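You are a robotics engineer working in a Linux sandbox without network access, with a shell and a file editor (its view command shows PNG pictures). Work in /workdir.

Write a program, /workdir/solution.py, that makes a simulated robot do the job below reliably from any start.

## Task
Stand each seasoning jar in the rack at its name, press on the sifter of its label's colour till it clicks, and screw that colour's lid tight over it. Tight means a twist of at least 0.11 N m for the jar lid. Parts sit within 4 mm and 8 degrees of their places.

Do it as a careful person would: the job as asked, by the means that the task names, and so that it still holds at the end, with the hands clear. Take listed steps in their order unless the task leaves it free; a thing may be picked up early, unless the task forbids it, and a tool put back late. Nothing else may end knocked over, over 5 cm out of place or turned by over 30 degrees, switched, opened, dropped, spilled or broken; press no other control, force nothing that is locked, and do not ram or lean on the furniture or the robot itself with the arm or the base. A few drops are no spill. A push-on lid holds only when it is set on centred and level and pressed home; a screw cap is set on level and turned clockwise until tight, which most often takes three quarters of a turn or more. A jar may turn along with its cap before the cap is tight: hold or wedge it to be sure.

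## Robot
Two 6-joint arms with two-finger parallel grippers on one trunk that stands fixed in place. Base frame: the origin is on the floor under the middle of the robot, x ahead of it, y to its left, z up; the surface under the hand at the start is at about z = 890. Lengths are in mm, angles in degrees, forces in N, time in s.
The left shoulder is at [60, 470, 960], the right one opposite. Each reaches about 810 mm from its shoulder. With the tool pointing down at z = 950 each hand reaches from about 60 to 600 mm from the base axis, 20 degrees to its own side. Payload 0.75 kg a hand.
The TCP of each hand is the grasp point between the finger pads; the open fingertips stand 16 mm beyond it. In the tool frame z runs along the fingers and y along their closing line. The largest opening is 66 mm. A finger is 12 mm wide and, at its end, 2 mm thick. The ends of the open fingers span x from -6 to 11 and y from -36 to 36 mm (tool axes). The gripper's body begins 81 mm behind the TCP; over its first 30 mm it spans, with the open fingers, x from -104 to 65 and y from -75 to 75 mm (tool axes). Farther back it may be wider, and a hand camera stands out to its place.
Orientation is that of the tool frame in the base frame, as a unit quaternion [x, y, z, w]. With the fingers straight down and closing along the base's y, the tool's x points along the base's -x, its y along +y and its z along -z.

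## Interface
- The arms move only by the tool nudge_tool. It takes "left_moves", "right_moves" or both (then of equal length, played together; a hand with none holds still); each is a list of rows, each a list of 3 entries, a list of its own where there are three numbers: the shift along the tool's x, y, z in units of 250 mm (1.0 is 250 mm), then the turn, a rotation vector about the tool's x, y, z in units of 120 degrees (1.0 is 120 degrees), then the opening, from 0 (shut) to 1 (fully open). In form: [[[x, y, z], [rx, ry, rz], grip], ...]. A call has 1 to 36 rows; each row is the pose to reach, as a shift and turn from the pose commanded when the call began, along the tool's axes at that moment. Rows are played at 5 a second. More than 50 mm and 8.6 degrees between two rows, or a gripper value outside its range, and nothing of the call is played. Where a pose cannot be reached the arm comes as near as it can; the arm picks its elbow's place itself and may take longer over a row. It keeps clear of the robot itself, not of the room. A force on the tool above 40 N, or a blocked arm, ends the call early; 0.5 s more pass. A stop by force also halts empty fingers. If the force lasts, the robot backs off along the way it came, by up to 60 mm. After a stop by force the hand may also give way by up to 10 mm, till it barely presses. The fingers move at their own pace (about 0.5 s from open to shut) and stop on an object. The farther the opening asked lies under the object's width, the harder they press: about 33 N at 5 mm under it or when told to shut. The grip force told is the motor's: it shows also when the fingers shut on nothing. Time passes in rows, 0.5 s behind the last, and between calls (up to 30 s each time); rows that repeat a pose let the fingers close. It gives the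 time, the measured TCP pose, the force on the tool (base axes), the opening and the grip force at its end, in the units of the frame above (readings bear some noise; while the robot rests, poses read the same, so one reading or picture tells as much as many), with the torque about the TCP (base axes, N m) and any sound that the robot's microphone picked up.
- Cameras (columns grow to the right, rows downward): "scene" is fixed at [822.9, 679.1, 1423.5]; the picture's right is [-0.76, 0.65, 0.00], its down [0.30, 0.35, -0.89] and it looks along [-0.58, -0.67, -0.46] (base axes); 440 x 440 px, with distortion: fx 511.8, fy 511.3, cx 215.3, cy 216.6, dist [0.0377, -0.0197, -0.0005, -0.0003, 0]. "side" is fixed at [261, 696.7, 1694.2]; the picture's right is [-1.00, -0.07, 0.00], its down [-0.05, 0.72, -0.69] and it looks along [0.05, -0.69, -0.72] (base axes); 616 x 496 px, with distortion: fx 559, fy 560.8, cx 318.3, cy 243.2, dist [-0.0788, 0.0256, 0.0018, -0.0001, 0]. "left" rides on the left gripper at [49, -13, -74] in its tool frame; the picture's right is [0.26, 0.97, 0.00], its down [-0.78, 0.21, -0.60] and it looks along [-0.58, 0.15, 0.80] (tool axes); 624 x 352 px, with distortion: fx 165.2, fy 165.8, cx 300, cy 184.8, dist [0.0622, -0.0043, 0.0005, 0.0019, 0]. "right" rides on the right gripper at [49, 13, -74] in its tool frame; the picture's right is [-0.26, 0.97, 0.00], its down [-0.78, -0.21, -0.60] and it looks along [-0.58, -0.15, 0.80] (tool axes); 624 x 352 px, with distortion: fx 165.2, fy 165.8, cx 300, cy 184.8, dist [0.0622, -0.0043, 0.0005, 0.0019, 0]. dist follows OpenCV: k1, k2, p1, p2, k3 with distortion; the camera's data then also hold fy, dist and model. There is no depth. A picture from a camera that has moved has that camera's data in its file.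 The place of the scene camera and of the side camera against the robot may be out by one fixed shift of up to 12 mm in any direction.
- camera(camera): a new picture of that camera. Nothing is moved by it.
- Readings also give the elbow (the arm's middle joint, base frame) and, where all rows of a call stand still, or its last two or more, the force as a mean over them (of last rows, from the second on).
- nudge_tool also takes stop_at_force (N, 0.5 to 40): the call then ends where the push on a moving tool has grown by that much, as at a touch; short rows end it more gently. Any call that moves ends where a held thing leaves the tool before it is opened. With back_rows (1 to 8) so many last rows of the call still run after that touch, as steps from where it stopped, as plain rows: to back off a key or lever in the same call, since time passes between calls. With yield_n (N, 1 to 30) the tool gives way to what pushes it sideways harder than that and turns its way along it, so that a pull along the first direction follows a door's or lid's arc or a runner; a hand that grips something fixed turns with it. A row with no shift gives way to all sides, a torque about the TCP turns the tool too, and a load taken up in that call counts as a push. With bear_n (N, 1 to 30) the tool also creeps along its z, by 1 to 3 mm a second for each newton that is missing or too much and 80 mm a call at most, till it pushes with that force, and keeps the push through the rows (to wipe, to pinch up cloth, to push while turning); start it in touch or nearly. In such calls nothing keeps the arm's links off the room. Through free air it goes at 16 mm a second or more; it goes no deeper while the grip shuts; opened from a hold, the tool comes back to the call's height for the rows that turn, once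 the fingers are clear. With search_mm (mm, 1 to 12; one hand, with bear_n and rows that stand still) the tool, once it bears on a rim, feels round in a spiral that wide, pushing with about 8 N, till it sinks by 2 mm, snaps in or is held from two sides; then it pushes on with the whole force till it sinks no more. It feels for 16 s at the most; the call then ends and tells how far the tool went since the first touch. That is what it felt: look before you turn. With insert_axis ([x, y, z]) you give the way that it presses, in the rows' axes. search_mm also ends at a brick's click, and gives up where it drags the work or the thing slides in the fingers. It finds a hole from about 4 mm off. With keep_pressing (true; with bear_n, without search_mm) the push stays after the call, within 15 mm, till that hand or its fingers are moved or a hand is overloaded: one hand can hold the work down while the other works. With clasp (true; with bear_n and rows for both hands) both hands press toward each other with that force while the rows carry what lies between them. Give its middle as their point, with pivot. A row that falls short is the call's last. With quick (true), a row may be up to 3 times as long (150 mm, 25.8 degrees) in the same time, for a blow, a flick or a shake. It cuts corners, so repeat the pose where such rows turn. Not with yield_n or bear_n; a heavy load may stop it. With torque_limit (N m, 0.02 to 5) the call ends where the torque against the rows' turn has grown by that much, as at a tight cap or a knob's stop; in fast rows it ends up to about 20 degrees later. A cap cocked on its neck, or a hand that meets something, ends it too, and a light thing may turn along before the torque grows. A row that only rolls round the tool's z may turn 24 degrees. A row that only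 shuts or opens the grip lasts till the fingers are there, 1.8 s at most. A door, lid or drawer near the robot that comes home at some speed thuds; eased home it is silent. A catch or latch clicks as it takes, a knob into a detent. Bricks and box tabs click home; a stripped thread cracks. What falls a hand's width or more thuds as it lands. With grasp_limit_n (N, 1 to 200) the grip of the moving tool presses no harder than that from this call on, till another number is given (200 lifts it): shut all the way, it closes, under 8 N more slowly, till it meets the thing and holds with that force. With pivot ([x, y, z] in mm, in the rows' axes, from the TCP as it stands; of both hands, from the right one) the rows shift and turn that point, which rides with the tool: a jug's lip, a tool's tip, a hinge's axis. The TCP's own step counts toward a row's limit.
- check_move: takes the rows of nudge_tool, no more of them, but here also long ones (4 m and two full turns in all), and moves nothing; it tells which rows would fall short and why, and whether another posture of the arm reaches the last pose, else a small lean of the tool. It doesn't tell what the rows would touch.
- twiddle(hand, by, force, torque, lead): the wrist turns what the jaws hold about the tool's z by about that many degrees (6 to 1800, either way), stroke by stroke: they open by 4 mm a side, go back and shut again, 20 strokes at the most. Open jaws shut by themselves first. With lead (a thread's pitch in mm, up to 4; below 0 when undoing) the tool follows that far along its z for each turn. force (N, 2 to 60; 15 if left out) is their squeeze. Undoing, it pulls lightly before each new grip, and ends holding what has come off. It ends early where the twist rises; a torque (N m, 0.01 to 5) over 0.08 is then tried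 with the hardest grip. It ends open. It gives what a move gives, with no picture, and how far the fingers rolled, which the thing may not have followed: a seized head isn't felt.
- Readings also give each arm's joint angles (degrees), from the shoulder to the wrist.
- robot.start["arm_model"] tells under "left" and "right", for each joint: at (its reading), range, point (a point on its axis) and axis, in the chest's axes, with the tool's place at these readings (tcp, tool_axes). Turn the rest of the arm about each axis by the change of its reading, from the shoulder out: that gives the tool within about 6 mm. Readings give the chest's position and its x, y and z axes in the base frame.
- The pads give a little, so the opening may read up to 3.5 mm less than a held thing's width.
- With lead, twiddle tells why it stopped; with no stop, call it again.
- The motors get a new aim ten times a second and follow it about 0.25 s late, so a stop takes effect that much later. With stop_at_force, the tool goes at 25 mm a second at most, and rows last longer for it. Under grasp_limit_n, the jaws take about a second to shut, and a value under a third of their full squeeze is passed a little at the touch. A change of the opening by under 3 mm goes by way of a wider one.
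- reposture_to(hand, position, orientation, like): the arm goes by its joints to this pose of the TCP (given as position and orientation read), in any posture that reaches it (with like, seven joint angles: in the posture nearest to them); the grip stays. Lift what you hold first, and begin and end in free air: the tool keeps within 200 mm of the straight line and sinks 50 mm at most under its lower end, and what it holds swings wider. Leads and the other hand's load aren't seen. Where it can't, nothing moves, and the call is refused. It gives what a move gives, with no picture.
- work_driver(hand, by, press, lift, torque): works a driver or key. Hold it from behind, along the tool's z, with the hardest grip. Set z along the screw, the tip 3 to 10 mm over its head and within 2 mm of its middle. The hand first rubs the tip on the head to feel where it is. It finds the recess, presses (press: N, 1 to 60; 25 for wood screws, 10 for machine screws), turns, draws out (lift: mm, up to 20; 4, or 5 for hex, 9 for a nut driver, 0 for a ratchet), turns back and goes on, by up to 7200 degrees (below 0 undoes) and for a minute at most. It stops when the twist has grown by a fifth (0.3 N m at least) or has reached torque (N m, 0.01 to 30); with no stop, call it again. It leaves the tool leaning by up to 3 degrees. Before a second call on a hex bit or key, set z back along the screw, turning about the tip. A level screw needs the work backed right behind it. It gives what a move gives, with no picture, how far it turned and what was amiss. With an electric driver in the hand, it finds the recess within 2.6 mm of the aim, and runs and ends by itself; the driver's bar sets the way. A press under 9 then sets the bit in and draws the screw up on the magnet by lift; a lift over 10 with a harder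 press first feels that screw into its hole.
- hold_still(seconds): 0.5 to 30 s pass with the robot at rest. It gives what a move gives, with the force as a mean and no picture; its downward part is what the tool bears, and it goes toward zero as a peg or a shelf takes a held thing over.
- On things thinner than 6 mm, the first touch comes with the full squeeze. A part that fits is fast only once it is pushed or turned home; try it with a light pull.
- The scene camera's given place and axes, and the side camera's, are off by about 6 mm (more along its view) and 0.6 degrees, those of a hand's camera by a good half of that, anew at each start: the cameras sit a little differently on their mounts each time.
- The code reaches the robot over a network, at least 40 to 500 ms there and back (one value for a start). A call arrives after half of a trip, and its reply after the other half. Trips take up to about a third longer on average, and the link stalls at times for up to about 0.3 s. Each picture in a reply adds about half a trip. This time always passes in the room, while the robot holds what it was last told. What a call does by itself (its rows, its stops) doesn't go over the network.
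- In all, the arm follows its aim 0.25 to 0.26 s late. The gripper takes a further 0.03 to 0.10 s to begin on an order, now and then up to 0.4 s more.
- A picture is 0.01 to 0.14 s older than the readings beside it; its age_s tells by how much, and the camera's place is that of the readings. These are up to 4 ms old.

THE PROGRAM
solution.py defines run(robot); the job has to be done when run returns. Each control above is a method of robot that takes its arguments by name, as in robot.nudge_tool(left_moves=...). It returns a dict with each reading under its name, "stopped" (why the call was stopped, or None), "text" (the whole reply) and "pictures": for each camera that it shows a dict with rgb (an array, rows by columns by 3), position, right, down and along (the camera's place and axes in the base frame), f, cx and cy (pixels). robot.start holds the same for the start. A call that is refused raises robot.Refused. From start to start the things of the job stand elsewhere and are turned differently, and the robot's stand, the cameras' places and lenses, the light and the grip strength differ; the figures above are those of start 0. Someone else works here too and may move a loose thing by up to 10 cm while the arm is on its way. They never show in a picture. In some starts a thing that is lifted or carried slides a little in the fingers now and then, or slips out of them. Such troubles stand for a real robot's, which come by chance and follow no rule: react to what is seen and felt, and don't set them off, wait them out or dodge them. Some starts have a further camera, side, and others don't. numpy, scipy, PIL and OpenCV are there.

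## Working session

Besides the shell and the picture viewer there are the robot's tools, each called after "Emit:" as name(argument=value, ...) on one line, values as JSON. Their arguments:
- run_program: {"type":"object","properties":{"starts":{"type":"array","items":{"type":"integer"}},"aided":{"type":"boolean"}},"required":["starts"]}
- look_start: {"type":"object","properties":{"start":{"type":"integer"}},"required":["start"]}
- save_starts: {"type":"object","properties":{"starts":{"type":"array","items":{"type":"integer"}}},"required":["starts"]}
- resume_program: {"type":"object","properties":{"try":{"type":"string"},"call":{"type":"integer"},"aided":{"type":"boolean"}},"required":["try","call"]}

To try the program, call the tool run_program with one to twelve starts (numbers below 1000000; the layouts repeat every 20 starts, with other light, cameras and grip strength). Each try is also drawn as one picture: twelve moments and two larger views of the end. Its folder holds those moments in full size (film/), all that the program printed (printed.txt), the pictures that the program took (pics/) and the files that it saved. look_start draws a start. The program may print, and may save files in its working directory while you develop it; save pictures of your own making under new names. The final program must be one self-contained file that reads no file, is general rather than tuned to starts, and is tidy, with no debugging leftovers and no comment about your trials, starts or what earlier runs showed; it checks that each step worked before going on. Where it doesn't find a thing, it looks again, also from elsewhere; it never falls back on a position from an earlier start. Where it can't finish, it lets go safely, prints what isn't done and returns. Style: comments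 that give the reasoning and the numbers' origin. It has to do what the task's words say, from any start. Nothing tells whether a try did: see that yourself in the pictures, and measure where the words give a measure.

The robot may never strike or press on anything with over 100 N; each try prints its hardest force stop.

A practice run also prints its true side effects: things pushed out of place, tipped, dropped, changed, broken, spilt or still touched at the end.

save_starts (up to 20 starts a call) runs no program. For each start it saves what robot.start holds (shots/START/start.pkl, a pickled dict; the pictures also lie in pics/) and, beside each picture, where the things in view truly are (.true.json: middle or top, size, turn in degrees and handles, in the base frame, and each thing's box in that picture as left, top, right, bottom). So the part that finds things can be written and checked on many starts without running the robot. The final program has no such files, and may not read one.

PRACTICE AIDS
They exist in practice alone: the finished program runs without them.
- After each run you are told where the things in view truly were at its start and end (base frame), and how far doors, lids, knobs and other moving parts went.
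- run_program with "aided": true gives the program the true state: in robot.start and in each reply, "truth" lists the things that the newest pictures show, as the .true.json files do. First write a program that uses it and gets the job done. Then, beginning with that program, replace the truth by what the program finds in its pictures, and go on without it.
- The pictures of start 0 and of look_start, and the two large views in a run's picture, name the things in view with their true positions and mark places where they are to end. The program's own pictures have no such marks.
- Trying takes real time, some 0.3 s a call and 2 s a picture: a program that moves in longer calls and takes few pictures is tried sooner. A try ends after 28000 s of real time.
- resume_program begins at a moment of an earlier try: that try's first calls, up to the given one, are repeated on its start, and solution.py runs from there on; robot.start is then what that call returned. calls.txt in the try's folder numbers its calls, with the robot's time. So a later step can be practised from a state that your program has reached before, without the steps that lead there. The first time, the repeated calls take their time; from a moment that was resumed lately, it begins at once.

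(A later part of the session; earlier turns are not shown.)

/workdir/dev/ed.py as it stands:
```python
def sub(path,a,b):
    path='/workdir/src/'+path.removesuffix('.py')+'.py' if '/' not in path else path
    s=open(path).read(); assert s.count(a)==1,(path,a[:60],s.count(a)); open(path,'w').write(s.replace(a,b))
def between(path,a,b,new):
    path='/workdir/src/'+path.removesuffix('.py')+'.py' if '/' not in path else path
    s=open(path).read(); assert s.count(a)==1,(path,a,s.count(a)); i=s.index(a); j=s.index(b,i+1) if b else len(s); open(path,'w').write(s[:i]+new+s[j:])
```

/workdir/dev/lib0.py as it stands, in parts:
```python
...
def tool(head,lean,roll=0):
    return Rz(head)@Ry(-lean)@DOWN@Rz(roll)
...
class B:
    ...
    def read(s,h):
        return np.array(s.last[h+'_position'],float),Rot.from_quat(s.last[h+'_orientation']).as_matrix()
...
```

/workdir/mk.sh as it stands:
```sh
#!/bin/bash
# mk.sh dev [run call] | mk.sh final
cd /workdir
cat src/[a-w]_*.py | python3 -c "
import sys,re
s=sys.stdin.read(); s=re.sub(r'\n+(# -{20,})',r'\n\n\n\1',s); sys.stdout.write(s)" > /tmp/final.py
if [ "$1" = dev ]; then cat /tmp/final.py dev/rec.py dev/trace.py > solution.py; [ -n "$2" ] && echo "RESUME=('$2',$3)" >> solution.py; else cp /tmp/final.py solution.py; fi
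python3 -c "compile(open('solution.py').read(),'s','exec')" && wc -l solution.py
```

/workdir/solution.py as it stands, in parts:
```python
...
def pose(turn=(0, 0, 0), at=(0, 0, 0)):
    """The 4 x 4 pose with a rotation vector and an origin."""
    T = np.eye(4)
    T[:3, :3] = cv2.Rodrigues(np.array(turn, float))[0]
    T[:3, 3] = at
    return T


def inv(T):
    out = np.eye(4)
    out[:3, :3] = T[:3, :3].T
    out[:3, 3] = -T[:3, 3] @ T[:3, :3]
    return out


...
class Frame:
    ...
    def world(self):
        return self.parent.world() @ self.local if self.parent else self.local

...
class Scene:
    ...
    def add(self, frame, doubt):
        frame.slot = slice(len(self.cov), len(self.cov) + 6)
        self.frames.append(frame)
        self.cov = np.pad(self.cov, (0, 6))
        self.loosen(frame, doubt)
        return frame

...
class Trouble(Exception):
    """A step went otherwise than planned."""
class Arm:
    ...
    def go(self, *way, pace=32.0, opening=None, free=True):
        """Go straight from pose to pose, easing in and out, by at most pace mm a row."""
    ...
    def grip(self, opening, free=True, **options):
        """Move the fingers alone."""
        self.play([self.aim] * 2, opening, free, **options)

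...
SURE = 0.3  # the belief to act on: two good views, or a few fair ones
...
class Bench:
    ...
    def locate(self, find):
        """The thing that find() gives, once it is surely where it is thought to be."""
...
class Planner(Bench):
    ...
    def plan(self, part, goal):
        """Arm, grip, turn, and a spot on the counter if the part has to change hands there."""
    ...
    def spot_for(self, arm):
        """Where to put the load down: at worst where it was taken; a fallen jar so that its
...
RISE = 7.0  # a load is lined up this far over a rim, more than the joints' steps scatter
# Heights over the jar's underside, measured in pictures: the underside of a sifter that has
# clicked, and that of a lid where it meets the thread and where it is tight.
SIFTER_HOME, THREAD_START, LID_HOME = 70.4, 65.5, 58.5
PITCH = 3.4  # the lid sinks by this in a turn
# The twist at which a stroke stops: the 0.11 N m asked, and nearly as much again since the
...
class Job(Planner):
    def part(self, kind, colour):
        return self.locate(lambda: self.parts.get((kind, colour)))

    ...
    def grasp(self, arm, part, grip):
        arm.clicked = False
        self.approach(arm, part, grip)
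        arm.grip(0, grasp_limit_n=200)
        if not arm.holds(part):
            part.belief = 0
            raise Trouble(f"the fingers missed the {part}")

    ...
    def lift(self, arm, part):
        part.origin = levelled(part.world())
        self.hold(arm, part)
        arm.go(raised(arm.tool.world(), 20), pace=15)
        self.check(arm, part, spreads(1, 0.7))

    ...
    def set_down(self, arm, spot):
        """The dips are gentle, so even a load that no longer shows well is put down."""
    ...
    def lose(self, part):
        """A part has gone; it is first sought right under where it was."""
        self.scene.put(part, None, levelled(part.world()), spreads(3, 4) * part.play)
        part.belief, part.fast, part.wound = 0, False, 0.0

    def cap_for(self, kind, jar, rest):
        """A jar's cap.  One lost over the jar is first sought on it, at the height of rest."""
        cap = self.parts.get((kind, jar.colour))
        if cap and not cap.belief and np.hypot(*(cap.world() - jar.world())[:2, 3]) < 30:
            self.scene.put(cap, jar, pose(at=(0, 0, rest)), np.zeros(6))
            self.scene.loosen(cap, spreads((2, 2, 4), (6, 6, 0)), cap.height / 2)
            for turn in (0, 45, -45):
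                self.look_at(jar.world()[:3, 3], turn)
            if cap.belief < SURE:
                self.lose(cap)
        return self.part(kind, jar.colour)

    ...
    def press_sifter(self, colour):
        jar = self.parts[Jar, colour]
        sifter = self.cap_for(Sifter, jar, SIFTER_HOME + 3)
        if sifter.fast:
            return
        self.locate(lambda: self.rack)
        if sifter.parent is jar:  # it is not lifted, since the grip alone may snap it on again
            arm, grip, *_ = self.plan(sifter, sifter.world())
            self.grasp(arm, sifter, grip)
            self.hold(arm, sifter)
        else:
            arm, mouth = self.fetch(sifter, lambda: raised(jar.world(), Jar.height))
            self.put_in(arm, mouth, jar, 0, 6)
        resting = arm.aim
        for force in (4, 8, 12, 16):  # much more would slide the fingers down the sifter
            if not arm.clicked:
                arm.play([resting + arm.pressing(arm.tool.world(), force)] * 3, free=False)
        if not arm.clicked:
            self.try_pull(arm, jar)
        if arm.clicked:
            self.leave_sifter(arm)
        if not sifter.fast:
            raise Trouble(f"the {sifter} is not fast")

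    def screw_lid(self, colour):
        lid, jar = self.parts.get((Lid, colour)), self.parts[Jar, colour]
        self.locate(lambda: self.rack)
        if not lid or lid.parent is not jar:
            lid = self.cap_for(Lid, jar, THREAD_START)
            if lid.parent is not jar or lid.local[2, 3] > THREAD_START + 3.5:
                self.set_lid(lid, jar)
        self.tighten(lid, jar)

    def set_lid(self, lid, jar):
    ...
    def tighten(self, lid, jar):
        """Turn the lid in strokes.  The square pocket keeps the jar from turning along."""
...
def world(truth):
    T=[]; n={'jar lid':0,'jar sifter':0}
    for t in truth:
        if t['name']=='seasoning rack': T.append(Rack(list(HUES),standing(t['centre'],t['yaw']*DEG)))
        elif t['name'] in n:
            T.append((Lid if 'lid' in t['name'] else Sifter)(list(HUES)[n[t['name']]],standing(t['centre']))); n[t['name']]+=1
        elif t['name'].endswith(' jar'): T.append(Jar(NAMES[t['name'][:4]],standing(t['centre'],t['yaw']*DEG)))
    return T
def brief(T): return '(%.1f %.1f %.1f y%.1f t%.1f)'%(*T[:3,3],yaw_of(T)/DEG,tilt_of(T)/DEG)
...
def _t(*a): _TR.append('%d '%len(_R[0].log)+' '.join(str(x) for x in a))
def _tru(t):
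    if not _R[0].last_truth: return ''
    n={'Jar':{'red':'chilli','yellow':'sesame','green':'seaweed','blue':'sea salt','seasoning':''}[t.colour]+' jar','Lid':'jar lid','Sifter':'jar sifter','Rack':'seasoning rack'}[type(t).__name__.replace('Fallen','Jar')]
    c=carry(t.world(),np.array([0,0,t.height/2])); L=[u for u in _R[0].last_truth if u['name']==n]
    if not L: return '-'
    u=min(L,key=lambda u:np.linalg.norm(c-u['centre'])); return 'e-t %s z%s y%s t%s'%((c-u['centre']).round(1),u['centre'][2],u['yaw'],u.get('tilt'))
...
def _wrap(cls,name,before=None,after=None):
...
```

```bash
cd /workdir && ls -d runs/0[12]*_* runs/03[01]_* | wc -l; grep -E "(sifter|lid) left the fingers" runs/0[12]*/printed.txt runs/03[01]*/printed.txt | cut -c1-120; echo; grep -E "jar left the fingers" runs/0[12]*/printed.txt runs/03[01]*/printed.txt | wc -l; awk '$1>=482 && $1<=636' runs/032_start292/trace.txt | grep -v -E 'settle' | cut -c1-190 | head -70
```

```text
144
runs/031_start300/printed.txt:screw lid green - the green lid left the fingers

80
482 DROP blue lid off [-4.4 -0.4 20.8]
483 !!TROUBLE screw_lid the blue lid left the fingers
483    LOSE blue lid belief 1.00 (542.1 -25.6 986.6 y11.0 t2.5) e-t [10.6 18.2 14.1] z986.0 y-6.0 t31
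483 -- lose blue lid
483 ===== screw_lid blue time 668.2
483 -- look_at  
485 look r sR8/5 bJ8/10 yJ6/4 gS5/2 yL8/4 gJ7/8 bL6/10
485 -- look_at  
487 look r sR8/5 rS5/4 yS5/5 bJ8/10 gS6/5 gL6/4 yL7/2 bL6/8
487 -- look_at  
489 look r sR9/4 rS5/2 yS7/5 bJ8/10 yJ9/10 gS6/3 yL8/10 gJ8/10 rJ5/3 rL8/10 bL7/8
489    CAP blue lid on jar belief 0.52 (542.8 -24.1 972.0 y-88.6 t5.2) [-2.  -4.2 71.8] e-t [10.7 19.3 -0.5] z986.0 y-6.0 t31
489 plan right lean 35 turn 0 spot None
489 -- grasp right blue lid 
491 look r sR8/3 rS4/1 yS6/2 bJ8/5 yJ8/7 gS7/5 gJ7/8 rJ2/3 bL5/10
491    at (543.6 -24.4 972.3 y-88.6 t5.4) e-t [11.4 19.  -0.3] z986.0 y-6.0 t31 pinch [-3.1 -0.2 59.6]
494 look r sR8/4 bJ9/9 yJ8/7 gJ8/7 rJ2/3 bL4/10
494    at (542.6 -24.7 972.1 y-88.5 t5.9) e-t [10.4 18.7 -0.4] z986.0 y-6.0 t31 pinch [-2.5  2.9 24.3]
497 shut 48.5 19.9
499 look r sR8/4 bJ8/10 yJ8/7 gJ8/8 rJ3/3 bL4/9 | (543.8 -25.1 988.2 y-88.9 t5.8) e-t [ 9.6 18.2  1.7] z1000.0 y-3.0 t26
499 -- put_in right  blue jar  
501 look r sR8/4 yS4/1 bJ8/8 yJ6/4 gS5/2 gJ8/10 rJ3/3 bL4/9 | (547.4 -26.8 1000.9 y-88.6 t1.2) e-t [ 9.1 19.   1.4] z1013.0 y-2.0 t22
502 look r sR8/4 yS4/1 bJ8/8 yJ6/4 gS5/2 gJ8/10 rJ3/3 bL7/9 | (550.3 -26.7 999.7 y-89.1 t22.2) e-t [ 7.3 20.2 -0.8] z1013.0 y-2.0 t22
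510 look r sR8/5 rS6/3 yS6/2 yJ6/3 gS5/2 gJ7/5 bL7/9 | (545.5 -26.5 995.6 y-91.7 t5.2) e-t [ 6.8 19.4 -0.9] z1010.0 y-6.0 t4
517 look r sR8/5 rS1/2 yS1/2 yJ5/3 gS2/1 gJ6/5 bL7/8 | (547.0 -29.7 984.4 y-91.0 t4.1) e-t [ 4.7 15.4  1.9] z996.0 y-4.0 t7
524 look r sR9/5 rS6/3 yS6/3 yJ6/3 gS6/2 gJ4/5 bL5/8 | (545.4 -25.5 1001.1 y-89.1 t6.2) e-t [ 4.6 17.3 -3.5] z1018.0 y-2.0 t13
525 look r sR0/5 rS0/3 yS0/3 yJ0/3 gS0/2 gJ0/5 bL8/9 | (546.5 -22.8 999.5 y-88.5 t14.3) e-t [ 4.7 18.  -8.4] z1021.0 y-2.0 t14
532 look r sR0/5 rS0/1 yS0/2 bJ0/10 yJ3/3 yL0/3 gJ1/8 rJ2/3 bL7/9 | (546.4 -26.4 976.2 y-97.1 t8.8) e-t [ 4.9 16.1 -6.4] z996.0 y-11.0 t11
532 lined False off [-0.9 -0.7 10.5]
540 look r sR0/5 rS0/1 yS0/2 bJ0/10 yJ0/3 gS0/1 yL0/3 gJ1/6 rJ0/2 bL4/8 | (547.6 -25.2 978.7 y-95.1 t10.4) e-t [ 3.1 14.9 -4. ] z996.0 y-13.0 t25
541 look r sR0/5 rS0/1 yS0/2 bJ0/10 yJ3/3 gS0/1 yL0/3 gJ0/6 rJ2/2 bL9/7 | (552.1 -23.2 978.3 y-93.1 t25.0) e-t [ 5.1 15.8 -5.5] z996.0 y-13.0 t25
548 look r sR0/4 rS0/5 yS0/5 bJ0/10 yJ2/5 gS0/5 yL1/6 gJ1/10 rJ2/3 bL8/9 | (545.6 -28.6 999.0 y-107.7 t24.8) e-t [ 5.5 14.8 -6.7] z1018.0 y-28.0 t25
555 look r sR9/5 rS7/5 yS7/5 bJ0/10 yJ8/7 gS6/2 yL9/10 gJ8/9 rJ3/3 bL8/9 | (542.9 -29.8 979.9 y-108.0 t23.3) e-t [10.1 18.9 -0.7] z993.0 y-28.0 t25
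562 look r sR0/4 rS0/4 yS0/5 bJ0/10 yJ0/4 gS0/2 yL1/6 gJ0/10 rJ0/3 bL8/8 | (552.1 -27.2 976.2 y-109.5 t25.0) e-t [ 5.  14.2 -7.6] z996.0 y-29.0 t27
562 lined False off [ 2.6 -0.7 10.5]
572 look r sR9/4 rS7/5 yS7/5 bJ0/10 yJ7/5 gS7/3 yL9/10 gJ8/10 rJ4/3 bL8/9 | (547.9 -28.8 979.9 y-112.3 t23.9) e-t [ 8.1 17.6 -0.8] z993.0 y-38.0 t43
579 look r sR9/4 rS7/5 yS7/5 bJ0/10 yJ7/4 gS7/2 yL9/10 gJ8/10 rJ3/3 bL8/9 | (549.2 -27.5 978.6 y-110.5 t24.3) e-t [ 7.3 16.9 -1.1] z992.0 y-37.0 t45
586 look r sR8/4 rS7/5 yS7/5 bJ0/10 yJ7/4 gS7/3 yL8/7 gJ8/10 rJ4/3 bL6/7 | (550.6 -27.5 984.4 y-110.0 t24.6) e-t [ 4.6 14.8 -3.3] z1000.0 y-52.0 t68
593 look r sR9/5 rS7/5 yS7/5 bJ0/10 yJ7/5 gS6/2 yL9/10 gJ9/9 rJ3/3 bL5/8 | (544.9 -31.6 974.8 y-110.4 t22.6) e-t [ 6.2 16.  -3.7] z991.0 y-50.0 t66
593 lined False off [-3.4 -3.7  9. ]
596 * None stopped in row 1 (right hand): the arm was blocked; the commanded pose is now the measured one gap 44.9
596 !!TROUBLE screw_lid the right arm was stopped: stopped in row 1 (right hand): the arm was blocked; the commanded pose is now the measured one
596 -- set_down right 
597 * None stopped in row 2 (right hand): the force on the tool passed its limit at 40 N (the readings are from after the stop); the commanded pose is now the measured one gap 45.1
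597    LOSE blue lid belief 1.00 (464.1 -90.2 922.7 y-95.7 t5.3) e-t [ 3.1 10.5 -9.8] z946.0 y-68.0 t92
597 -- lose blue lid
599 * None stopped in row 4 (right hand): the arm was blocked; the commanded pose is now the measured one gap 65.7
599 !!TROUBLE free_hands the right arm was stopped: stopped in row 4 (right hand): the arm was blocked; the commanded pose is now the measured one
600 ===== screw_lid blue time 931.7
600 -- look_at  
602 look r sR8/3 bS0/5 yS5/3 bJ0/10 gS5/4 gL7/10 yL0/10 gJ8/9 bL5/10
602 -- look_at  
604 look r sR9/5 bS0/5 yS5/5 bJ0/10 gS5/5 gL7/10 yL7/4 gJ5/3 bL2/10
604 -- look_at  
606 look r sR9/5 rS7/5 bS0/3 yS5/2 bJ0/9 yJ8/10 gL7/8 yL8/10 gJ8/7 rL8/10 bL4/10
609 look l sR8/3 rS5/5 yS5/5 gS5/4
609 -- look_at  
612 look r sR8/2 bS0/4 yS4/2 bJ0/10 gS6/4 gL8/6 yL8/10 gJ8/9 bL5/9
612 -- look_at  
614 look r sR9/5 bS0/4 yS5/5 bJ0/10 gS5/5 gL7/10 yL8/4 gJ5/3 bL1/9
614 -- look_at  
616 look r sR9/5 rS7/5 bS0/3 yS5/2 bJ0/9 yJ8/10 gL8/7 yL8/10 gJ8/7 rL8/10 bL4/9
619 look l sR9/5 rS6/5 yS6/5 yJ7/10 gL6/5 gJ7/8 rJ6/10 bL5/10
619 -- look_at  
622 look r sR8/2 bS0/4 yS3/1 bJ0/10 gS5/4 gL8/6 yL8/10 gJ8/8 bL0/10
622 -- look_at  
624 look r sR9/5 bS0/5 yS5/5 bJ0/10 gS5/4 gL7/10 yL8/5 gJ5/3 bL0/10
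624 -- look_at  
626 look r sR9/5 rS6/3 bS0/2 yS6/3 bJ0/9 yJ8/9 gL8/7 yL8/10 gJ8/8 rL8/10 bL1/10
629 look l sR8/5 rS7/5 bS0/4 yS7/5 bJ2/7 yJ8/10 gL6/10 gJ8/8 rJ7/10 bL6/10
```

```bash
cd /workdir && python3 - <<'E'
exec(open('dev/ed.py').read())
sub('h_job','''            if cap.belief < SURE:
                self.lose(cap)
        return self.part(kind, jar.colour)''','''            if cap.belief < SURE / 3:
                self.lose(cap)
        return self.part(kind, jar.colour)''')
sub('h_job','self.cap_for(Sifter, jar, SIFTER_HOME + 3)','self.cap_for(Sifter, jar, SIFTER_LOOSE)')
sub('h_job','''# Heights over the jar's underside, measured in pictures: the underside of a sifter that has
# clicked, and that of a lid where it meets the thread and where it is tight.
SIFTER_HOME, THREAD_START, LID_HOME = 70.4, 65.5, 58.5
''','''# Heights over the jar's underside, measured in pictures: the underside of a sifter where it lies
# loose and where it has clicked, and that of a lid where it meets the thread and where it is tight.
SIFTER_LOOSE, SIFTER_HOME, THREAD_START, LID_HOME = 71.8, 70.4, 65.5, 58.5
''')
sub('h_job','''            if lid.parent is not jar or lid.local[2, 3] > THREAD_START + 3.5:
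                self.set_lid(lid, jar)
''','''            if lid.parent is jar and lid.local[2, 3] > THREAD_START + 3.5:
                # It hangs cocked on the sifter.  The counter levels it for a proper grip.
                arm, grip, *_ = self.plan(lid, lid.world())
                self.grasp(arm, lid, grip)
                self.lift(arm, lid)
                self.set_down(arm, self.spot_for(arm))
            if lid.parent is not jar:
                self.set_lid(lid, jar)
''')
E
cat > dev/drop.py <<'E'
# dev only: drops lids over their jars, once each, mostly so that they land cocked
_rng=np.random.default_rng(); _dropped=set(); _lu=Job.line_up
class Enough(Exception): pass
def line_up(s,arm,goal,rise):
    r=_lu(s,arm,goal,rise); part=arm.load
    if isinstance(part,Lid) and part not in _dropped:
        _dropped.add(part)
        off=_rng.uniform(4,5.2); a=_rng.uniform(0,6.28)
        now=(part.world()-goal())[:2,3]
        arm.go(pose(at=(off*np.cos(a)-now[0],off*np.sin(a)-now[1],0))@arm.tool.world(),pace=10)
        _t('DROP',part,'off',(part.world()-goal())[:3,3].round(1))
        arm.grip(part.opening)
    return r
Job.line_up=line_up
def _after(s,r,kind,jar,rest): kind is Lid and _t('   CAP',r,'on jar' if r.parent else 'free','belief %.2f'%r.belief,brief(r.world()),(inv(jar.world())@r.world())[:3,3].round(1),_tru(r))
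_wrap(Job,'cap_for',None,_after)
_wrap(Job,'lose',lambda s,p:_t('   LOSE',p,'belief %.2f'%p.belief,brief(p.world()),_tru(p)))
# give up early on a colour, and do not tighten more than needed to see that it takes
_sl=Job.screw_lid; _n={}
def screw_lid(s,c):
    _n[c]=_n.get(c,0)+1
    if _n[c]>3: raise Trouble('(given up)')
    _sl(s,c)
Job.screw_lid=screw_lid
E
./mk.sh dev && cat dev/drop.py >> solution.py && python3 -c "compile(open('solution.py').read(),'s','exec')"; awk 'length>100' src/*.py
```

```text
1870 solution.py
```

Emit:
run_program(starts=[292,286,297,293], aided=true)

```text
start 292: the program ran to its end; ended at 1251 s after 783 calls; force stops 0; side effects: none; picture: runs/033_start292/film.png
truly, at the start (base frame, mm): seasoning rack middle [530.0, 63.0, 904.0], turned -90.0 degrees; chilli jar middle [558.0, 287.0, 929.0], turned -146.0 degrees; sesame jar middle [463.0, 321.0, 929.0], turned 126.0 degrees; seaweed jar middle [551.0, 409.0, 929.0], turned 32.0 degrees; sea salt jar middle [440.0, 241.0, 929.0], turned 127.0 degrees; jar sifter middle [406.0, 36.0, 896.0], turned -82.0 degrees; jar lid middle [444.0, -341.0, 904.0], turned -64.0 degrees; jar sifter middle [435.0, 149.0, 896.0], turned -96.0 degrees; jar lid middle [505.0, -149.0, 904.0], turned 123.0 degrees; jar sifter middle [441.0, -38.0, 896.0], turned -72.0 degrees; jar lid middle [403.0, -108.0, 904.0], turned -172.0 degrees; jar sifter middle [420.0, 90.0, 896.0], turned -91.0 degrees; jar lid middle [447.0, -233.0, 904.0], turned -18.0 degrees; teaspoon middle [620.0, 300.0, 897.0], turned -90.0 degrees; kitchen scale tare button middle [654.0, 5.0, 909.0], slid to -0.0 (shut 0.0, open 2.0)
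truly, at the end (base frame, mm): seasoning rack middle [531.0, 63.0, 904.0], turned -90.0 degrees; chilli jar middle [537.0, 171.0, 939.0], turned -178.0 degrees; sesame jar middle [538.0, 100.0, 939.0], turned 90.0 degrees; seaweed jar middle [539.0, 27.0, 939.0], turned -1.0 degrees; sea salt jar middle [539.0, -45.0, 939.0], turned 92.0 degrees; jar sifter middle [537.0, 171.0, 976.0], turned -58.0 degrees; jar lid middle [537.0, 171.0, 972.0], turned -12.0 degrees; jar sifter middle [538.0, 100.0, 976.0], turned -94.0 degrees; jar lid middle [538.0, 100.0, 972.0], turned 167.0 degrees; jar sifter middle [539.0, 27.0, 976.0], turned -67.0 degrees; jar lid middle [539.0, 27.0, 972.0], turned -157.0 degrees; jar sifter middle [539.0, -45.0, 976.0], turned -108.0 degrees; jar lid middle [539.0, -45.0, 972.0], turned -25.0 degrees; teaspoon middle [620.0, 300.0, 897.0], turned -90.0 degrees; mug middle [680.0, -330.0, 937.0], turned 110.0 degrees; kettle switch middle [714.0, 262.0, 928.0], turned to 0.0 degrees (shut 0.0, open 14.0)
truly, parts that move: kitchen scale tare button slides from 0 (shut) to 2 (open) mm: -0 at the start, -0 to -0 on the way, -0 at the end; kettle switch turns from 0 (shut) to 14 (open) degrees: 0 at the start, 0 to 0 on the way, 0 at the end; kettle lid turns from 0 (shut) to 82 (open) degrees: -0 at the start, -0 to -0 on the way, -0 at the end
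332 screw lid blue - the blue lid left the fingers
455 screw lid green - the green lid left the fingers
571 screw lid yellow - the yellow lid left the fingers
722 screw lid red - the red lid left the fingers
cpu 53
wall {'nudge_tool': array([ 584.  , 1223.93, 3696.  ]), 'camera': array([199.  , 242.59,   0.  ])}

start 286: the program ran to its end; ended at 1088 s after 758 calls; force stops 0; side effects: none; picture: runs/033_start286/film.png
truly, at the start (base frame, mm): seasoning rack middle [445.0, 9.0, 904.0], turned 88.0 degrees; chilli jar middle [425.0, 240.0, 929.0], turned -89.0 degrees; sesame jar middle [302.0, 360.0, 929.0], turned 113.0 degrees; seaweed jar middle [415.0, 316.0, 929.0], turned -83.0 degrees; sea salt jar middle [322.0, 242.0, 929.0], turned 139.0 degrees; jar sifter middle [286.0, -15.0, 896.0], turned 57.0 degrees; jar lid middle [337.0, -323.0, 904.0], turned -179.0 degrees; jar sifter middle [317.0, 154.0, 896.0], turned -75.0 degrees; jar lid middle [432.0, -220.0, 904.0], turned 21.0 degrees; jar sifter middle [352.0, -70.0, 896.0], turned -116.0 degrees; jar lid middle [300.0, -176.0, 904.0], turned 157.0 degrees; jar sifter middle [353.0, 51.0, 896.0], turned -180.0 degrees; jar lid middle [424.0, -341.0, 904.0], turned 67.0 degrees; kitchen scale tare button middle [554.0, -45.0, 909.0], slid to -0.0 (shut 0.0, open 2.0); teaspoon middle [520.0, 250.0, 897.0], turned -90.0 degrees; cereal bowl middle [590.0, -180.0, 921.0], turned -90.0 degrees
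truly, at the end (base frame, mm): seasoning rack middle [445.0, 9.0, 904.0], turned 88.0 degrees; chilli jar middle [432.0, -99.0, 939.0], turned -92.0 degrees; sesame jar middle [435.0, -26.0, 939.0], turned 88.0 degrees; seaweed jar middle [437.0, 46.0, 939.0], turned -92.0 degrees; sea salt jar middle [441.0, 117.0, 939.0], turned 179.0 degrees; jar sifter middle [432.0, -99.0, 976.0], turned 36.0 degrees; jar lid middle [511.0, -115.0, 915.0], turned -11.0 degrees; jar sifter middle [435.0, -26.0, 976.0], turned -73.0 degrees; jar lid middle [504.0, -69.0, 915.0], turned 64.0 degrees; jar sifter middle [437.0, 46.0, 976.0], turned -102.0 degrees; jar lid middle [434.0, 55.0, 986.0], turned 162.0 degrees; jar sifter middle [441.0, 117.0, 976.0], turned -165.0 degrees; jar lid middle [441.0, 117.0, 972.0], turned 129.0 degrees; teaspoon middle [520.0, 250.0, 897.0], turned -90.0 degrees; mug middle [580.0, -380.0, 937.0], turned 110.0 degrees; kettle switch middle [613.0, 213.0, 928.0], turned to 0.0 degrees (shut 0.0, open 14.0)
truly, parts that move: kitchen scale tare button slides from 0 (shut) to 2 (open) mm: -0 at the start, -0 to -0 on the way, -0 at the end; kettle switch turns from 0 (shut) to 14 (open) degrees: 0 at the start, 0 to 0 on the way, 0 at the end; kettle lid turns from 0 (shut) to 82 (open) degrees: -0 at the start, -0 to -0 on the way, -0 at the end; cutlery drawer slides from 0 (shut) to 420 (open) mm: 0 at the start, 0 to 0 on the way, 0 at the end
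293 press sifter yellow - the yellow sifter has been moved
422 screw lid yellow - the yellow lid left the fingers
468 screw lid yellow - it was not found
514 screw lid yellow - it was not found
screw lid yellow - (given up)
531 screw lid green - the green lid left the fingers
577 screw lid green - it was not found
623 screw lid green - it was not found
screw lid green - (given up)
637 screw lid red - the red lid left the fingers
652 screw lid red - the fingers missed the red lid
656 screw lid red - the red lid is not where it was thought to be
screw lid red - (given up)
694 screw lid blue - the blue lid left the fingers
screw lid yellow - (given up)
screw lid yellow - (given up)
screw lid yellow - (given up)
screw lid yellow - (given up)
screw lid green - (given up)
screw lid green - (given up)
screw lid green - (given up)
screw lid green - (given up)
screw lid red - (given up)
screw lid red - (given up)
screw lid red - (given up)
screw lid red - (given up)
Not done: the yellow jar has no tight lid; any later step on it is left out.
Not done: the green jar has no tight lid; any later step on it is left out.
Not done: the red jar has no tight lid; any later step on it is left out.
cpu 54
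wall {'nudge_tool': array([ 518.  ,  964.75, 3389.  ]), 'camera': array([240.  , 283.92,   0.  ])}

start 297: the program ran to its end; ended at 1110 s after 676 calls; force stops 0; side effects: none; picture: runs/033_start297/film.png
truly, at the start (base frame, mm): seasoning rack middle [446.0, -22.0, 904.0], turned 90.0 degrees; chilli jar middle [435.0, 193.0, 929.0], turned 142.0 degrees; sesame jar middle [300.0, 257.0, 929.0], turned 48.0 degrees; seaweed jar middle [424.0, 312.0, 929.0], turned -84.0 degrees; sea salt jar middle [274.0, 184.0, 929.0], turned -84.0 degrees; jar sifter middle [358.0, 53.0, 896.0], turned -171.0 degrees; jar lid middle [373.0, -376.0, 904.0], turned -40.0 degrees; jar sifter middle [335.0, 137.0, 896.0], turned 105.0 degrees; jar lid middle [415.0, -230.0, 904.0], turned 89.0 degrees; jar sifter middle [306.0, -15.0, 896.0], turned 50.0 degrees; jar lid middle [318.0, -242.0, 904.0], turned -98.0 degrees; jar sifter middle [303.0, 58.0, 896.0], turned -176.0 degrees; jar lid middle [469.0, -367.0, 904.0], turned -66.0 degrees; kitchen scale tare button middle [554.0, -45.0, 909.0], slid to -0.0 (shut 0.0, open 2.0); teaspoon middle [520.0, 250.0, 897.0], turned -90.0 degrees; cereal bowl middle [590.0, -180.0, 921.0], turned -90.0 degrees
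truly, at the end (base frame, mm): seasoning rack middle [446.0, -22.0, 904.0], turned 90.0 degrees; chilli jar middle [438.0, -130.0, 939.0], turned 89.0 degrees; sesame jar middle [437.0, -57.0, 939.0], turned 1.0 degrees; seaweed jar middle [437.0, 15.0, 939.0], turned -92.0 degrees; sea salt jar middle [438.0, 87.0, 939.0], turned -89.0 degrees; jar sifter middle [438.0, -130.0, 976.0], turned -163.0 degrees; jar lid middle [438.0, -130.0, 972.0], turned -21.0 degrees; jar sifter middle [437.0, -57.0, 976.0], turned 87.0 degrees; jar lid middle [297.0, -95.0, 913.0], turned -139.0 degrees; jar sifter middle [437.0, 15.0, 976.0], turned 65.0 degrees; jar lid middle [437.0, 15.0, 972.0], turned -120.0 degrees; jar sifter middle [438.0, 87.0, 976.0], turned -160.0 degrees; jar lid middle [438.0, 87.0, 972.0], turned -9.0 degrees; mug middle [580.0, -380.0, 937.0], turned 110.0 degrees; teaspoon middle [520.0, 250.0, 897.0], turned -90.0 degrees; kettle switch middle [613.0, 213.0, 928.0], turned to 0.0 degrees (shut 0.0, open 14.0)
truly, parts that move: kitchen scale tare button slides from 0 (shut) to 2 (open) mm: -0 at the start, -0 to -0 on the way, -0 at the end; kettle switch turns from 0 (shut) to 14 (open) degrees: 0 at the start, 0 to 0 on the way, 0 at the end; kettle lid turns from 0 (shut) to 82 (open) degrees: -0 at the start, -0 to -0 on the way, -0 at the end; cutlery drawer slides from 0 (shut) to 420 (open) mm: 0 at the start, 0 to 0 on the way, 0 at the end
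330 screw lid green - the green lid left the fingers
412 screw lid yellow - the yellow lid left the fingers
461 screw lid yellow - the fingers missed the yellow lid
472 screw lid yellow - the yellow lid has been moved
screw lid yellow - (given up)
489 screw lid blue - the blue lid left the fingers
620 screw lid red - the red lid left the fingers
screw lid yellow - (given up)
screw lid yellow - (given up)
screw lid yellow - (given up)
screw lid yellow - (given up)
Not done: the yellow jar has no tight lid; any later step on it is left out.
cpu 53
wall {'nudge_tool': array([ 498.  , 1072.47, 3368.  ]), 'camera': array([178.  , 216.05,   0.  ])}

start 293: the program ran to its end; ended at 1025 s after 603 calls; force stops 0; side effects: none; picture: runs/033_start293/film.png
truly, at the start (base frame, mm): seasoning rack middle [414.0, 49.0, 904.0], turned -95.0 degrees; chilli jar middle [419.0, 281.0, 929.0], turned 52.0 degrees; sesame jar middle [314.0, 400.0, 929.0], turned 109.0 degrees; seaweed jar middle [404.0, 402.0, 929.0], turned -39.0 degrees; sea salt jar middle [310.0, 284.0, 929.0], turned 113.0 degrees; jar sifter middle [315.0, 16.0, 896.0], turned -92.0 degrees; jar lid middle [310.0, -274.0, 904.0], turned -30.0 degrees; jar sifter middle [314.0, 206.0, 896.0], turned 58.0 degrees; jar lid middle [468.0, -185.0, 904.0], turned -140.0 degrees; jar sifter middle [302.0, -64.0, 896.0], turned -66.0 degrees; jar lid middle [319.0, -151.0, 904.0], turned -101.0 degrees; jar sifter middle [306.0, 115.0, 896.0], turned -79.0 degrees; jar lid middle [459.0, -269.0, 904.0], turned -133.0 degrees; kitchen scale tare button middle [554.0, 5.0, 909.0], slid to -0.0 (shut 0.0, open 2.0); teaspoon middle [520.0, 300.0, 897.0], turned -90.0 degrees; cereal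 bowl middle [590.0, -130.0, 921.0], turned -90.0 degrees
truly, at the end (base frame, mm): seasoning rack middle [414.0, 49.0, 904.0], turned -95.0 degrees; chilli jar middle [431.0, 155.0, 939.0], turned -5.0 degrees; sesame jar middle [425.0, 84.0, 939.0], turned 86.0 degrees; seaweed jar middle [418.0, 13.0, 939.0], turned -94.0 degrees; sea salt jar middle [412.0, -60.0, 939.0], turned 86.0 degrees; jar sifter middle [431.0, 155.0, 976.0], turned -71.0 degrees; jar lid middle [431.0, 155.0, 972.0], turned 25.0 degrees; jar sifter middle [425.0, 84.0, 976.0], turned 60.0 degrees; jar lid middle [425.0, 84.0, 972.0], turned -100.0 degrees; jar sifter middle [418.0, 13.0, 976.0], turned -51.0 degrees; jar lid middle [476.0, -13.0, 904.0], turned 59.0 degrees; jar sifter middle [412.0, -60.0, 976.0], turned -93.0 degrees; jar lid middle [412.0, -60.0, 972.0], turned -119.0 degrees; teaspoon middle [520.0, 300.0, 897.0], turned -90.0 degrees; mug middle [580.0, -330.0, 937.0], turned 110.0 degrees; kettle switch middle [614.0, 262.0, 928.0], turned to 0.0 degrees (shut 0.0, open 14.0)
truly, parts that move: kitchen scale tare button slides from 0 (shut) to 2 (open) mm: -0 at the start, -0 to -0 on the way, -0 at the end; kettle switch turns from 0 (shut) to 14 (open) degrees: 0 at the start, 0 to 0 on the way, 0 at the end; kettle lid turns from 0 (shut) to 82 (open) degrees: -0 at the start, -0 to -0 on the way, -0 at the end
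40 rack jar blue - the blue jar has been moved
258 screw lid green - the green lid left the fingers
276 screw lid green - no hand can take the green lid to its place
276 screw lid green - no hand can take the green lid to its place
screw lid green - (given up)
293 screw lid blue - the blue lid left the fingers
409 screw lid yellow - the yellow lid left the fingers
548 screw lid red - the red lid left the fingers
screw lid green - (given up)
screw lid green - (given up)
screw lid green - (given up)
screw lid green - (given up)
Not done: the green jar has no tight lid; any later step on it is left out.
cpu 72
wall {'nudge_tool': array([ 425.  ,  998.79, 3143.  ]), 'camera': array([178.  , 212.36,   0.  ])}
```

```bash
cd /workdir && diff -r src /tmp/src_031; for s in 292 286 297 293; do echo == $s; python3 - <<E
n=9
for l in open('runs/033_start$s/trace.txt'):
    if 'DROP' in l: print(l.rstrip()); n=0
    elif ('CAP' in l or 'LOSE' in l) and n<2:
        n+=1
        if n>1: print(l.rstrip()[:160])
    elif '!!TROUBLE' in l and 'left the fingers' not in l and 'given up' not in l and 'screw_lid' in l: print('      ',l.rstrip()[:100])
E
done
```

```text
diff -r src/h_job.py /tmp/src_031/h_job.py
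5,7c5,7
< # Heights over the jar's underside, measured in pictures: the underside of a sifter where it lies
< # loose and where it has clicked, and that of a lid where it meets the thread and where it is tight.
< SIFTER_LOOSE, SIFTER_HOME, THREAD_START, LID_HOME = 71.8, 70.4, 65.5, 58.5
---
> # Heights over the jar's underside, measured in pictures: the underside of a sifter that has
> # clicked, and that of a lid where it meets the thread and where it is tight.
> SIFTER_HOME, THREAD_START, LID_HOME = 70.4, 65.5, 58.5
253,264d252
<     def cap_for(self, kind, jar, rest):
<         """A jar's cap.  One lost over the jar is first sought on it, at the height of rest."""
<         cap = self.parts.get((kind, jar.colour))
<         if cap and not cap.belief and np.hypot(*(cap.world() - jar.world())[:2, 3]) < 30:
<             self.scene.put(cap, jar, pose(at=(0, 0, rest)), np.zeros(6))
<             self.scene.loosen(cap, spreads((2, 2, 4), (6, 6, 0)), cap.height / 2)
<             for turn in (0, 45, -45):
<                 self.look_at(jar.world()[:3, 3], turn)
<             if cap.belief < SURE / 3:
<                 self.lose(cap)
<         return self.part(kind, jar.colour)
< 
290,291c278
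<         jar = self.parts[Jar, colour]
<         sifter = self.cap_for(Sifter, jar, SIFTER_LOOSE)
---
>         sifter, jar = self.part(Sifter, colour), self.parts[Jar, colour]
317,325c304,305
<             lid = self.cap_for(Lid, jar, THREAD_START)
<             if lid.parent is jar and lid.local[2, 3] > THREAD_START + 3.5:
<                 # It hangs cocked on the sifter.  The counter levels it for a proper grip.
<                 arm, grip, *_ = self.plan(lid, lid.world())
<                 self.grasp(arm, lid, grip)
<                 self.lift(arm, lid)
<                 self.set_down(arm, self.spot_for(arm))
<             if lid.parent is not jar:
<                 self.set_lid(lid, jar)
---
>             lid = self.part(Lid, colour)
>             self.set_lid(lid, jar)
== 292
331 DROP blue lid off [ 1.  -3.5 20.4]
338    CAP blue lid on jar belief 0.99 (548.2 -24.4 973.9 y-87.3 t27.9) [ 0.3  1.  73.7] e-t [ 7.4 21.7 -0.2] z986.0 y-9.0 t29
454 DROP green lid off [ 1.2 -2.3 26.6]
461    CAP green lid on jar belief 0.84 (542.3 48.5 964.9 y-88.0 t1.2) [ 0.3 -0.6 65. ] e-t [ 4.6 20.6  0.4] z978.0 y-155.0 t0
570 DROP yellow lid off [-3.6  0.4 20.1]
577    CAP yellow lid on jar belief 1.00 (538.9 120.2 973.9 y-90.6 t29.8) [ 0.5 -1.7 74. ] e-t [ 3.6 20.6 -0.4] z986.0 y158.0 t32
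721 DROP red lid off [-0.7 -0.4 22.3]
728    CAP red lid on jar belief 1.00 (537.3 192.9 964.6 y-87.5 t1.1) [-0.1 -0.4 64.7] e-t [ 0.5 20.8  0.1] z978.0 y-14.0 t0
== 286
421 DROP yellow lid off [ 3.4 -2.7 23.3]
428    LOSE yellow lid belief 0.00 (437.6 -20.0 964.5 y88.4 t0.2) e-t [-66.4  52.   63. ] z915.0 y68.0 t129
       468 !!TROUBLE screw_lid it was not found
       514 !!TROUBLE screw_lid it was not found
530 DROP green lid off [-1.6  3.7 22.3]
538    LOSE green lid belief 0.00 (442.2 55.6 968.5 y87.2 t14.5) e-t [ 4.3  2.2 -4.4] z986.0 y162.0 t33
       577 !!TROUBLE screw_lid it was not found
       623 !!TROUBLE screw_lid it was not found
636 DROP red lid off [ 5.5  0.6 24. ]
645    CAP red lid on jar belief 0.40 (439.9 -92.0 966.1 y90.1 t15.6) [ 1.8 -5.3 66.4] e-t [-2.6  4.  -4.9] z984.0 y-164.0 t43
       652 !!TROUBLE screw_lid the fingers missed the red lid
       656 !!TROUBLE screw_lid the red lid is not where it was thought to be
693 DROP blue lid off [ 1.7 -2.2 23. ]
700    CAP blue lid on jar belief 0.99 (438.0 122.8 964.6 y88.4 t2.3) [-0.4  0.6 64.4] e-t [-1.5  5.   0.1] z978.0 y128.0 t0
== 297
329 DROP green lid off [-0.5  4.2 20.3]
337    CAP green lid on jar belief 0.89 (435.9 16.4 964.8 y90.4 t0.9) [ 0.   0.8 65.1] e-t [-0.9  2.3  0.3] z978.0 y-119.0 t0
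411 DROP yellow lid off [ 0.1 -4.7 23.4]
418    CAP yellow lid on jar belief 0.44 (440.9 -69.8 971.9 y86.7 t22.6) [-15.3  -2.9  72. ] e-t [ 2.7  3.9 -0.6] z985.0 y99.0 t40
       461 !!TROUBLE screw_lid the fingers missed the yellow lid
       472 !!TROUBLE screw_lid the yellow lid has been moved
488 DROP blue lid off [ 0.6  4.3 26.6]
496    CAP blue lid on jar belief 0.92 (433.8 92.1 974.4 y93.0 t30.7) [ 0.8 -0.3 74.2] e-t [-4.   3.9  0. ] z986.0 y-22.0 t31
619 DROP red lid off [ 2.6 -2.1 23.6]
626    CAP red lid on jar belief 0.71 (437.4 -124.8 964.2 y91.1 t1.3) [ 0.4  0.1 64.3] e-t [ 0.6  4.  -0.3] z978.0 y-19.0 t0
== 293
257 DROP green lid off [-1.  -4.5 22.9]
265    LOSE green lid belief 0.00 (415.7 13.1 965.5 y-94.6 t0.3) e-t [-60.2  26.1  75. ] z904.0 y59.0 t0
       276 !!TROUBLE screw_lid no hand can take the green lid to its place
       276 !!TROUBLE screw_lid no hand can take the green lid to its place
292 DROP blue lid off [ 1.7 -4.3 20.8]
299    CAP blue lid on jar belief 1.00 (411.1 -60.3 974.2 y-97.6 t30.8) [ 0.8  1.1 74. ] e-t [-2.1  1.4 -0.2] z986.0 y-111.0 t32
408 DROP yellow lid off [-1.9 -5.2 19.3]
416    CAP yellow lid on jar belief 0.86 (420.9 84.0 972.5 y-92.1 t26.1) [ 1.8  0.8 72.6] e-t [-3.4  1.5 -1.3] z986.0 y-121.0 t31
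547 DROP red lid off [-2.2  2.9 19.5]
554    CAP red lid on jar belief 0.95 (426.1 157.2 964.1 y-94.6 t1.5) [ 0.3 -0.2 64.1] e-t [-4.7  0.4 -0.4] z978.0 y25.0 t0
```

```bash
cd /workdir && python3 - <<'E'
exec(open('dev/ed.py').read())
between('h_job','    def screw_lid(self, colour):','    def set_lid(self','''    def screw_lid(self, colour):
        self.locate(lambda: self.rack)
        jar = self.parts[Jar, colour]
        lid = self.cap_for(Lid, jar, THREAD_START)
        if lid.parent is jar and lid.local[2, 3] > THREAD_START + 3.5:
            # It hangs cocked on the sifter.  The counter levels it for a proper grip.
            arm, grip, *_ = self.plan(lid, lid.world())
            self.grasp(arm, lid, grip)
            self.lift(arm, lid)
            self.set_down(arm, self.spot_for(arm))
        if lid.parent is not jar:
            self.set_lid(lid, jar)
        self.tighten(lid, jar)

''')
E
./mk.sh final && cp solution.py /tmp/final_034.py && rm -rf /tmp/src_034 && cp -r src /tmp/src_034 && awk 'length>100' solution.py; python3 -m pyflakes solution.py 2>&1 | head; grep -n -i -E 'truth|trace|RESUME|open\(|pickle|debug|trial run|start [0-9]' solution.py; sed -n 1,40p solution.py; grep -n -A32 'def cap_for' solution.py | head -14
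```

```text
1793 solution.py
python3.13: No module named pyflakes
"""Rack four seasoning jars, press their sifters on and screw their lids tight.

The arms are soft and their readings are degrees off, so nothing is done by dead reckoning.
One Kalman filter holds the arms' errors and the places of all things, and every picture of a
hand camera corrects both by the edges that it shows.  Lengths are in mm; angles are in radians
where they are not marked as degrees.
"""
import contextlib
import itertools

import cv2
import numpy as np
from scipy.spatial import ConvexHull
from scipy.spatial.transform import Rotation

DEG = np.pi / 180
COUNTER = 890.0  # height of the counter, from the task


# ---------------------------------------------------------------------------------- geometry

def pose(turn=(0, 0, 0), at=(0, 0, 0)):
    """The 4 x 4 pose with a rotation vector and an origin."""
    T = np.eye(4)
    T[:3, :3] = cv2.Rodrigues(np.array(turn, float))[0]
    T[:3, 3] = at
    return T


def inv(T):
    out = np.eye(4)
    out[:3, :3] = T[:3, :3].T
    out[:3, 3] = -T[:3, 3] @ T[:3, :3]
    return out


def carry(T, points):
    return points @ T[:3, :3].T + T[:3, 3]


1629:    def cap_for(self, kind, jar, rest):
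1630-        """A jar's cap.  One lost over the jar is first sought on it, at the height of rest."""
1631-        cap = self.parts.get((kind, jar.colour))
1632-        if cap and not cap.belief and np.hypot(*(cap.world() - jar.world())[:2, 3]) < 30:
1633-            self.scene.put(cap, jar, pose(at=(0, 0, rest)), np.zeros(6))
1634-            self.scene.loosen(cap, spreads((2, 2, 4), (6, 6, 0)), cap.height / 2)
1635-            for turn in (0, 45, -45):
1636-                self.look_at(jar.world()[:3, 3], turn)
1637-            if cap.belief < SURE / 3:
1638-                self.lose(cap)
1639-        return self.part(kind, jar.colour)
1640-
1641-    def leave_sifter(self, arm):
1642-        sifter = arm.load
```

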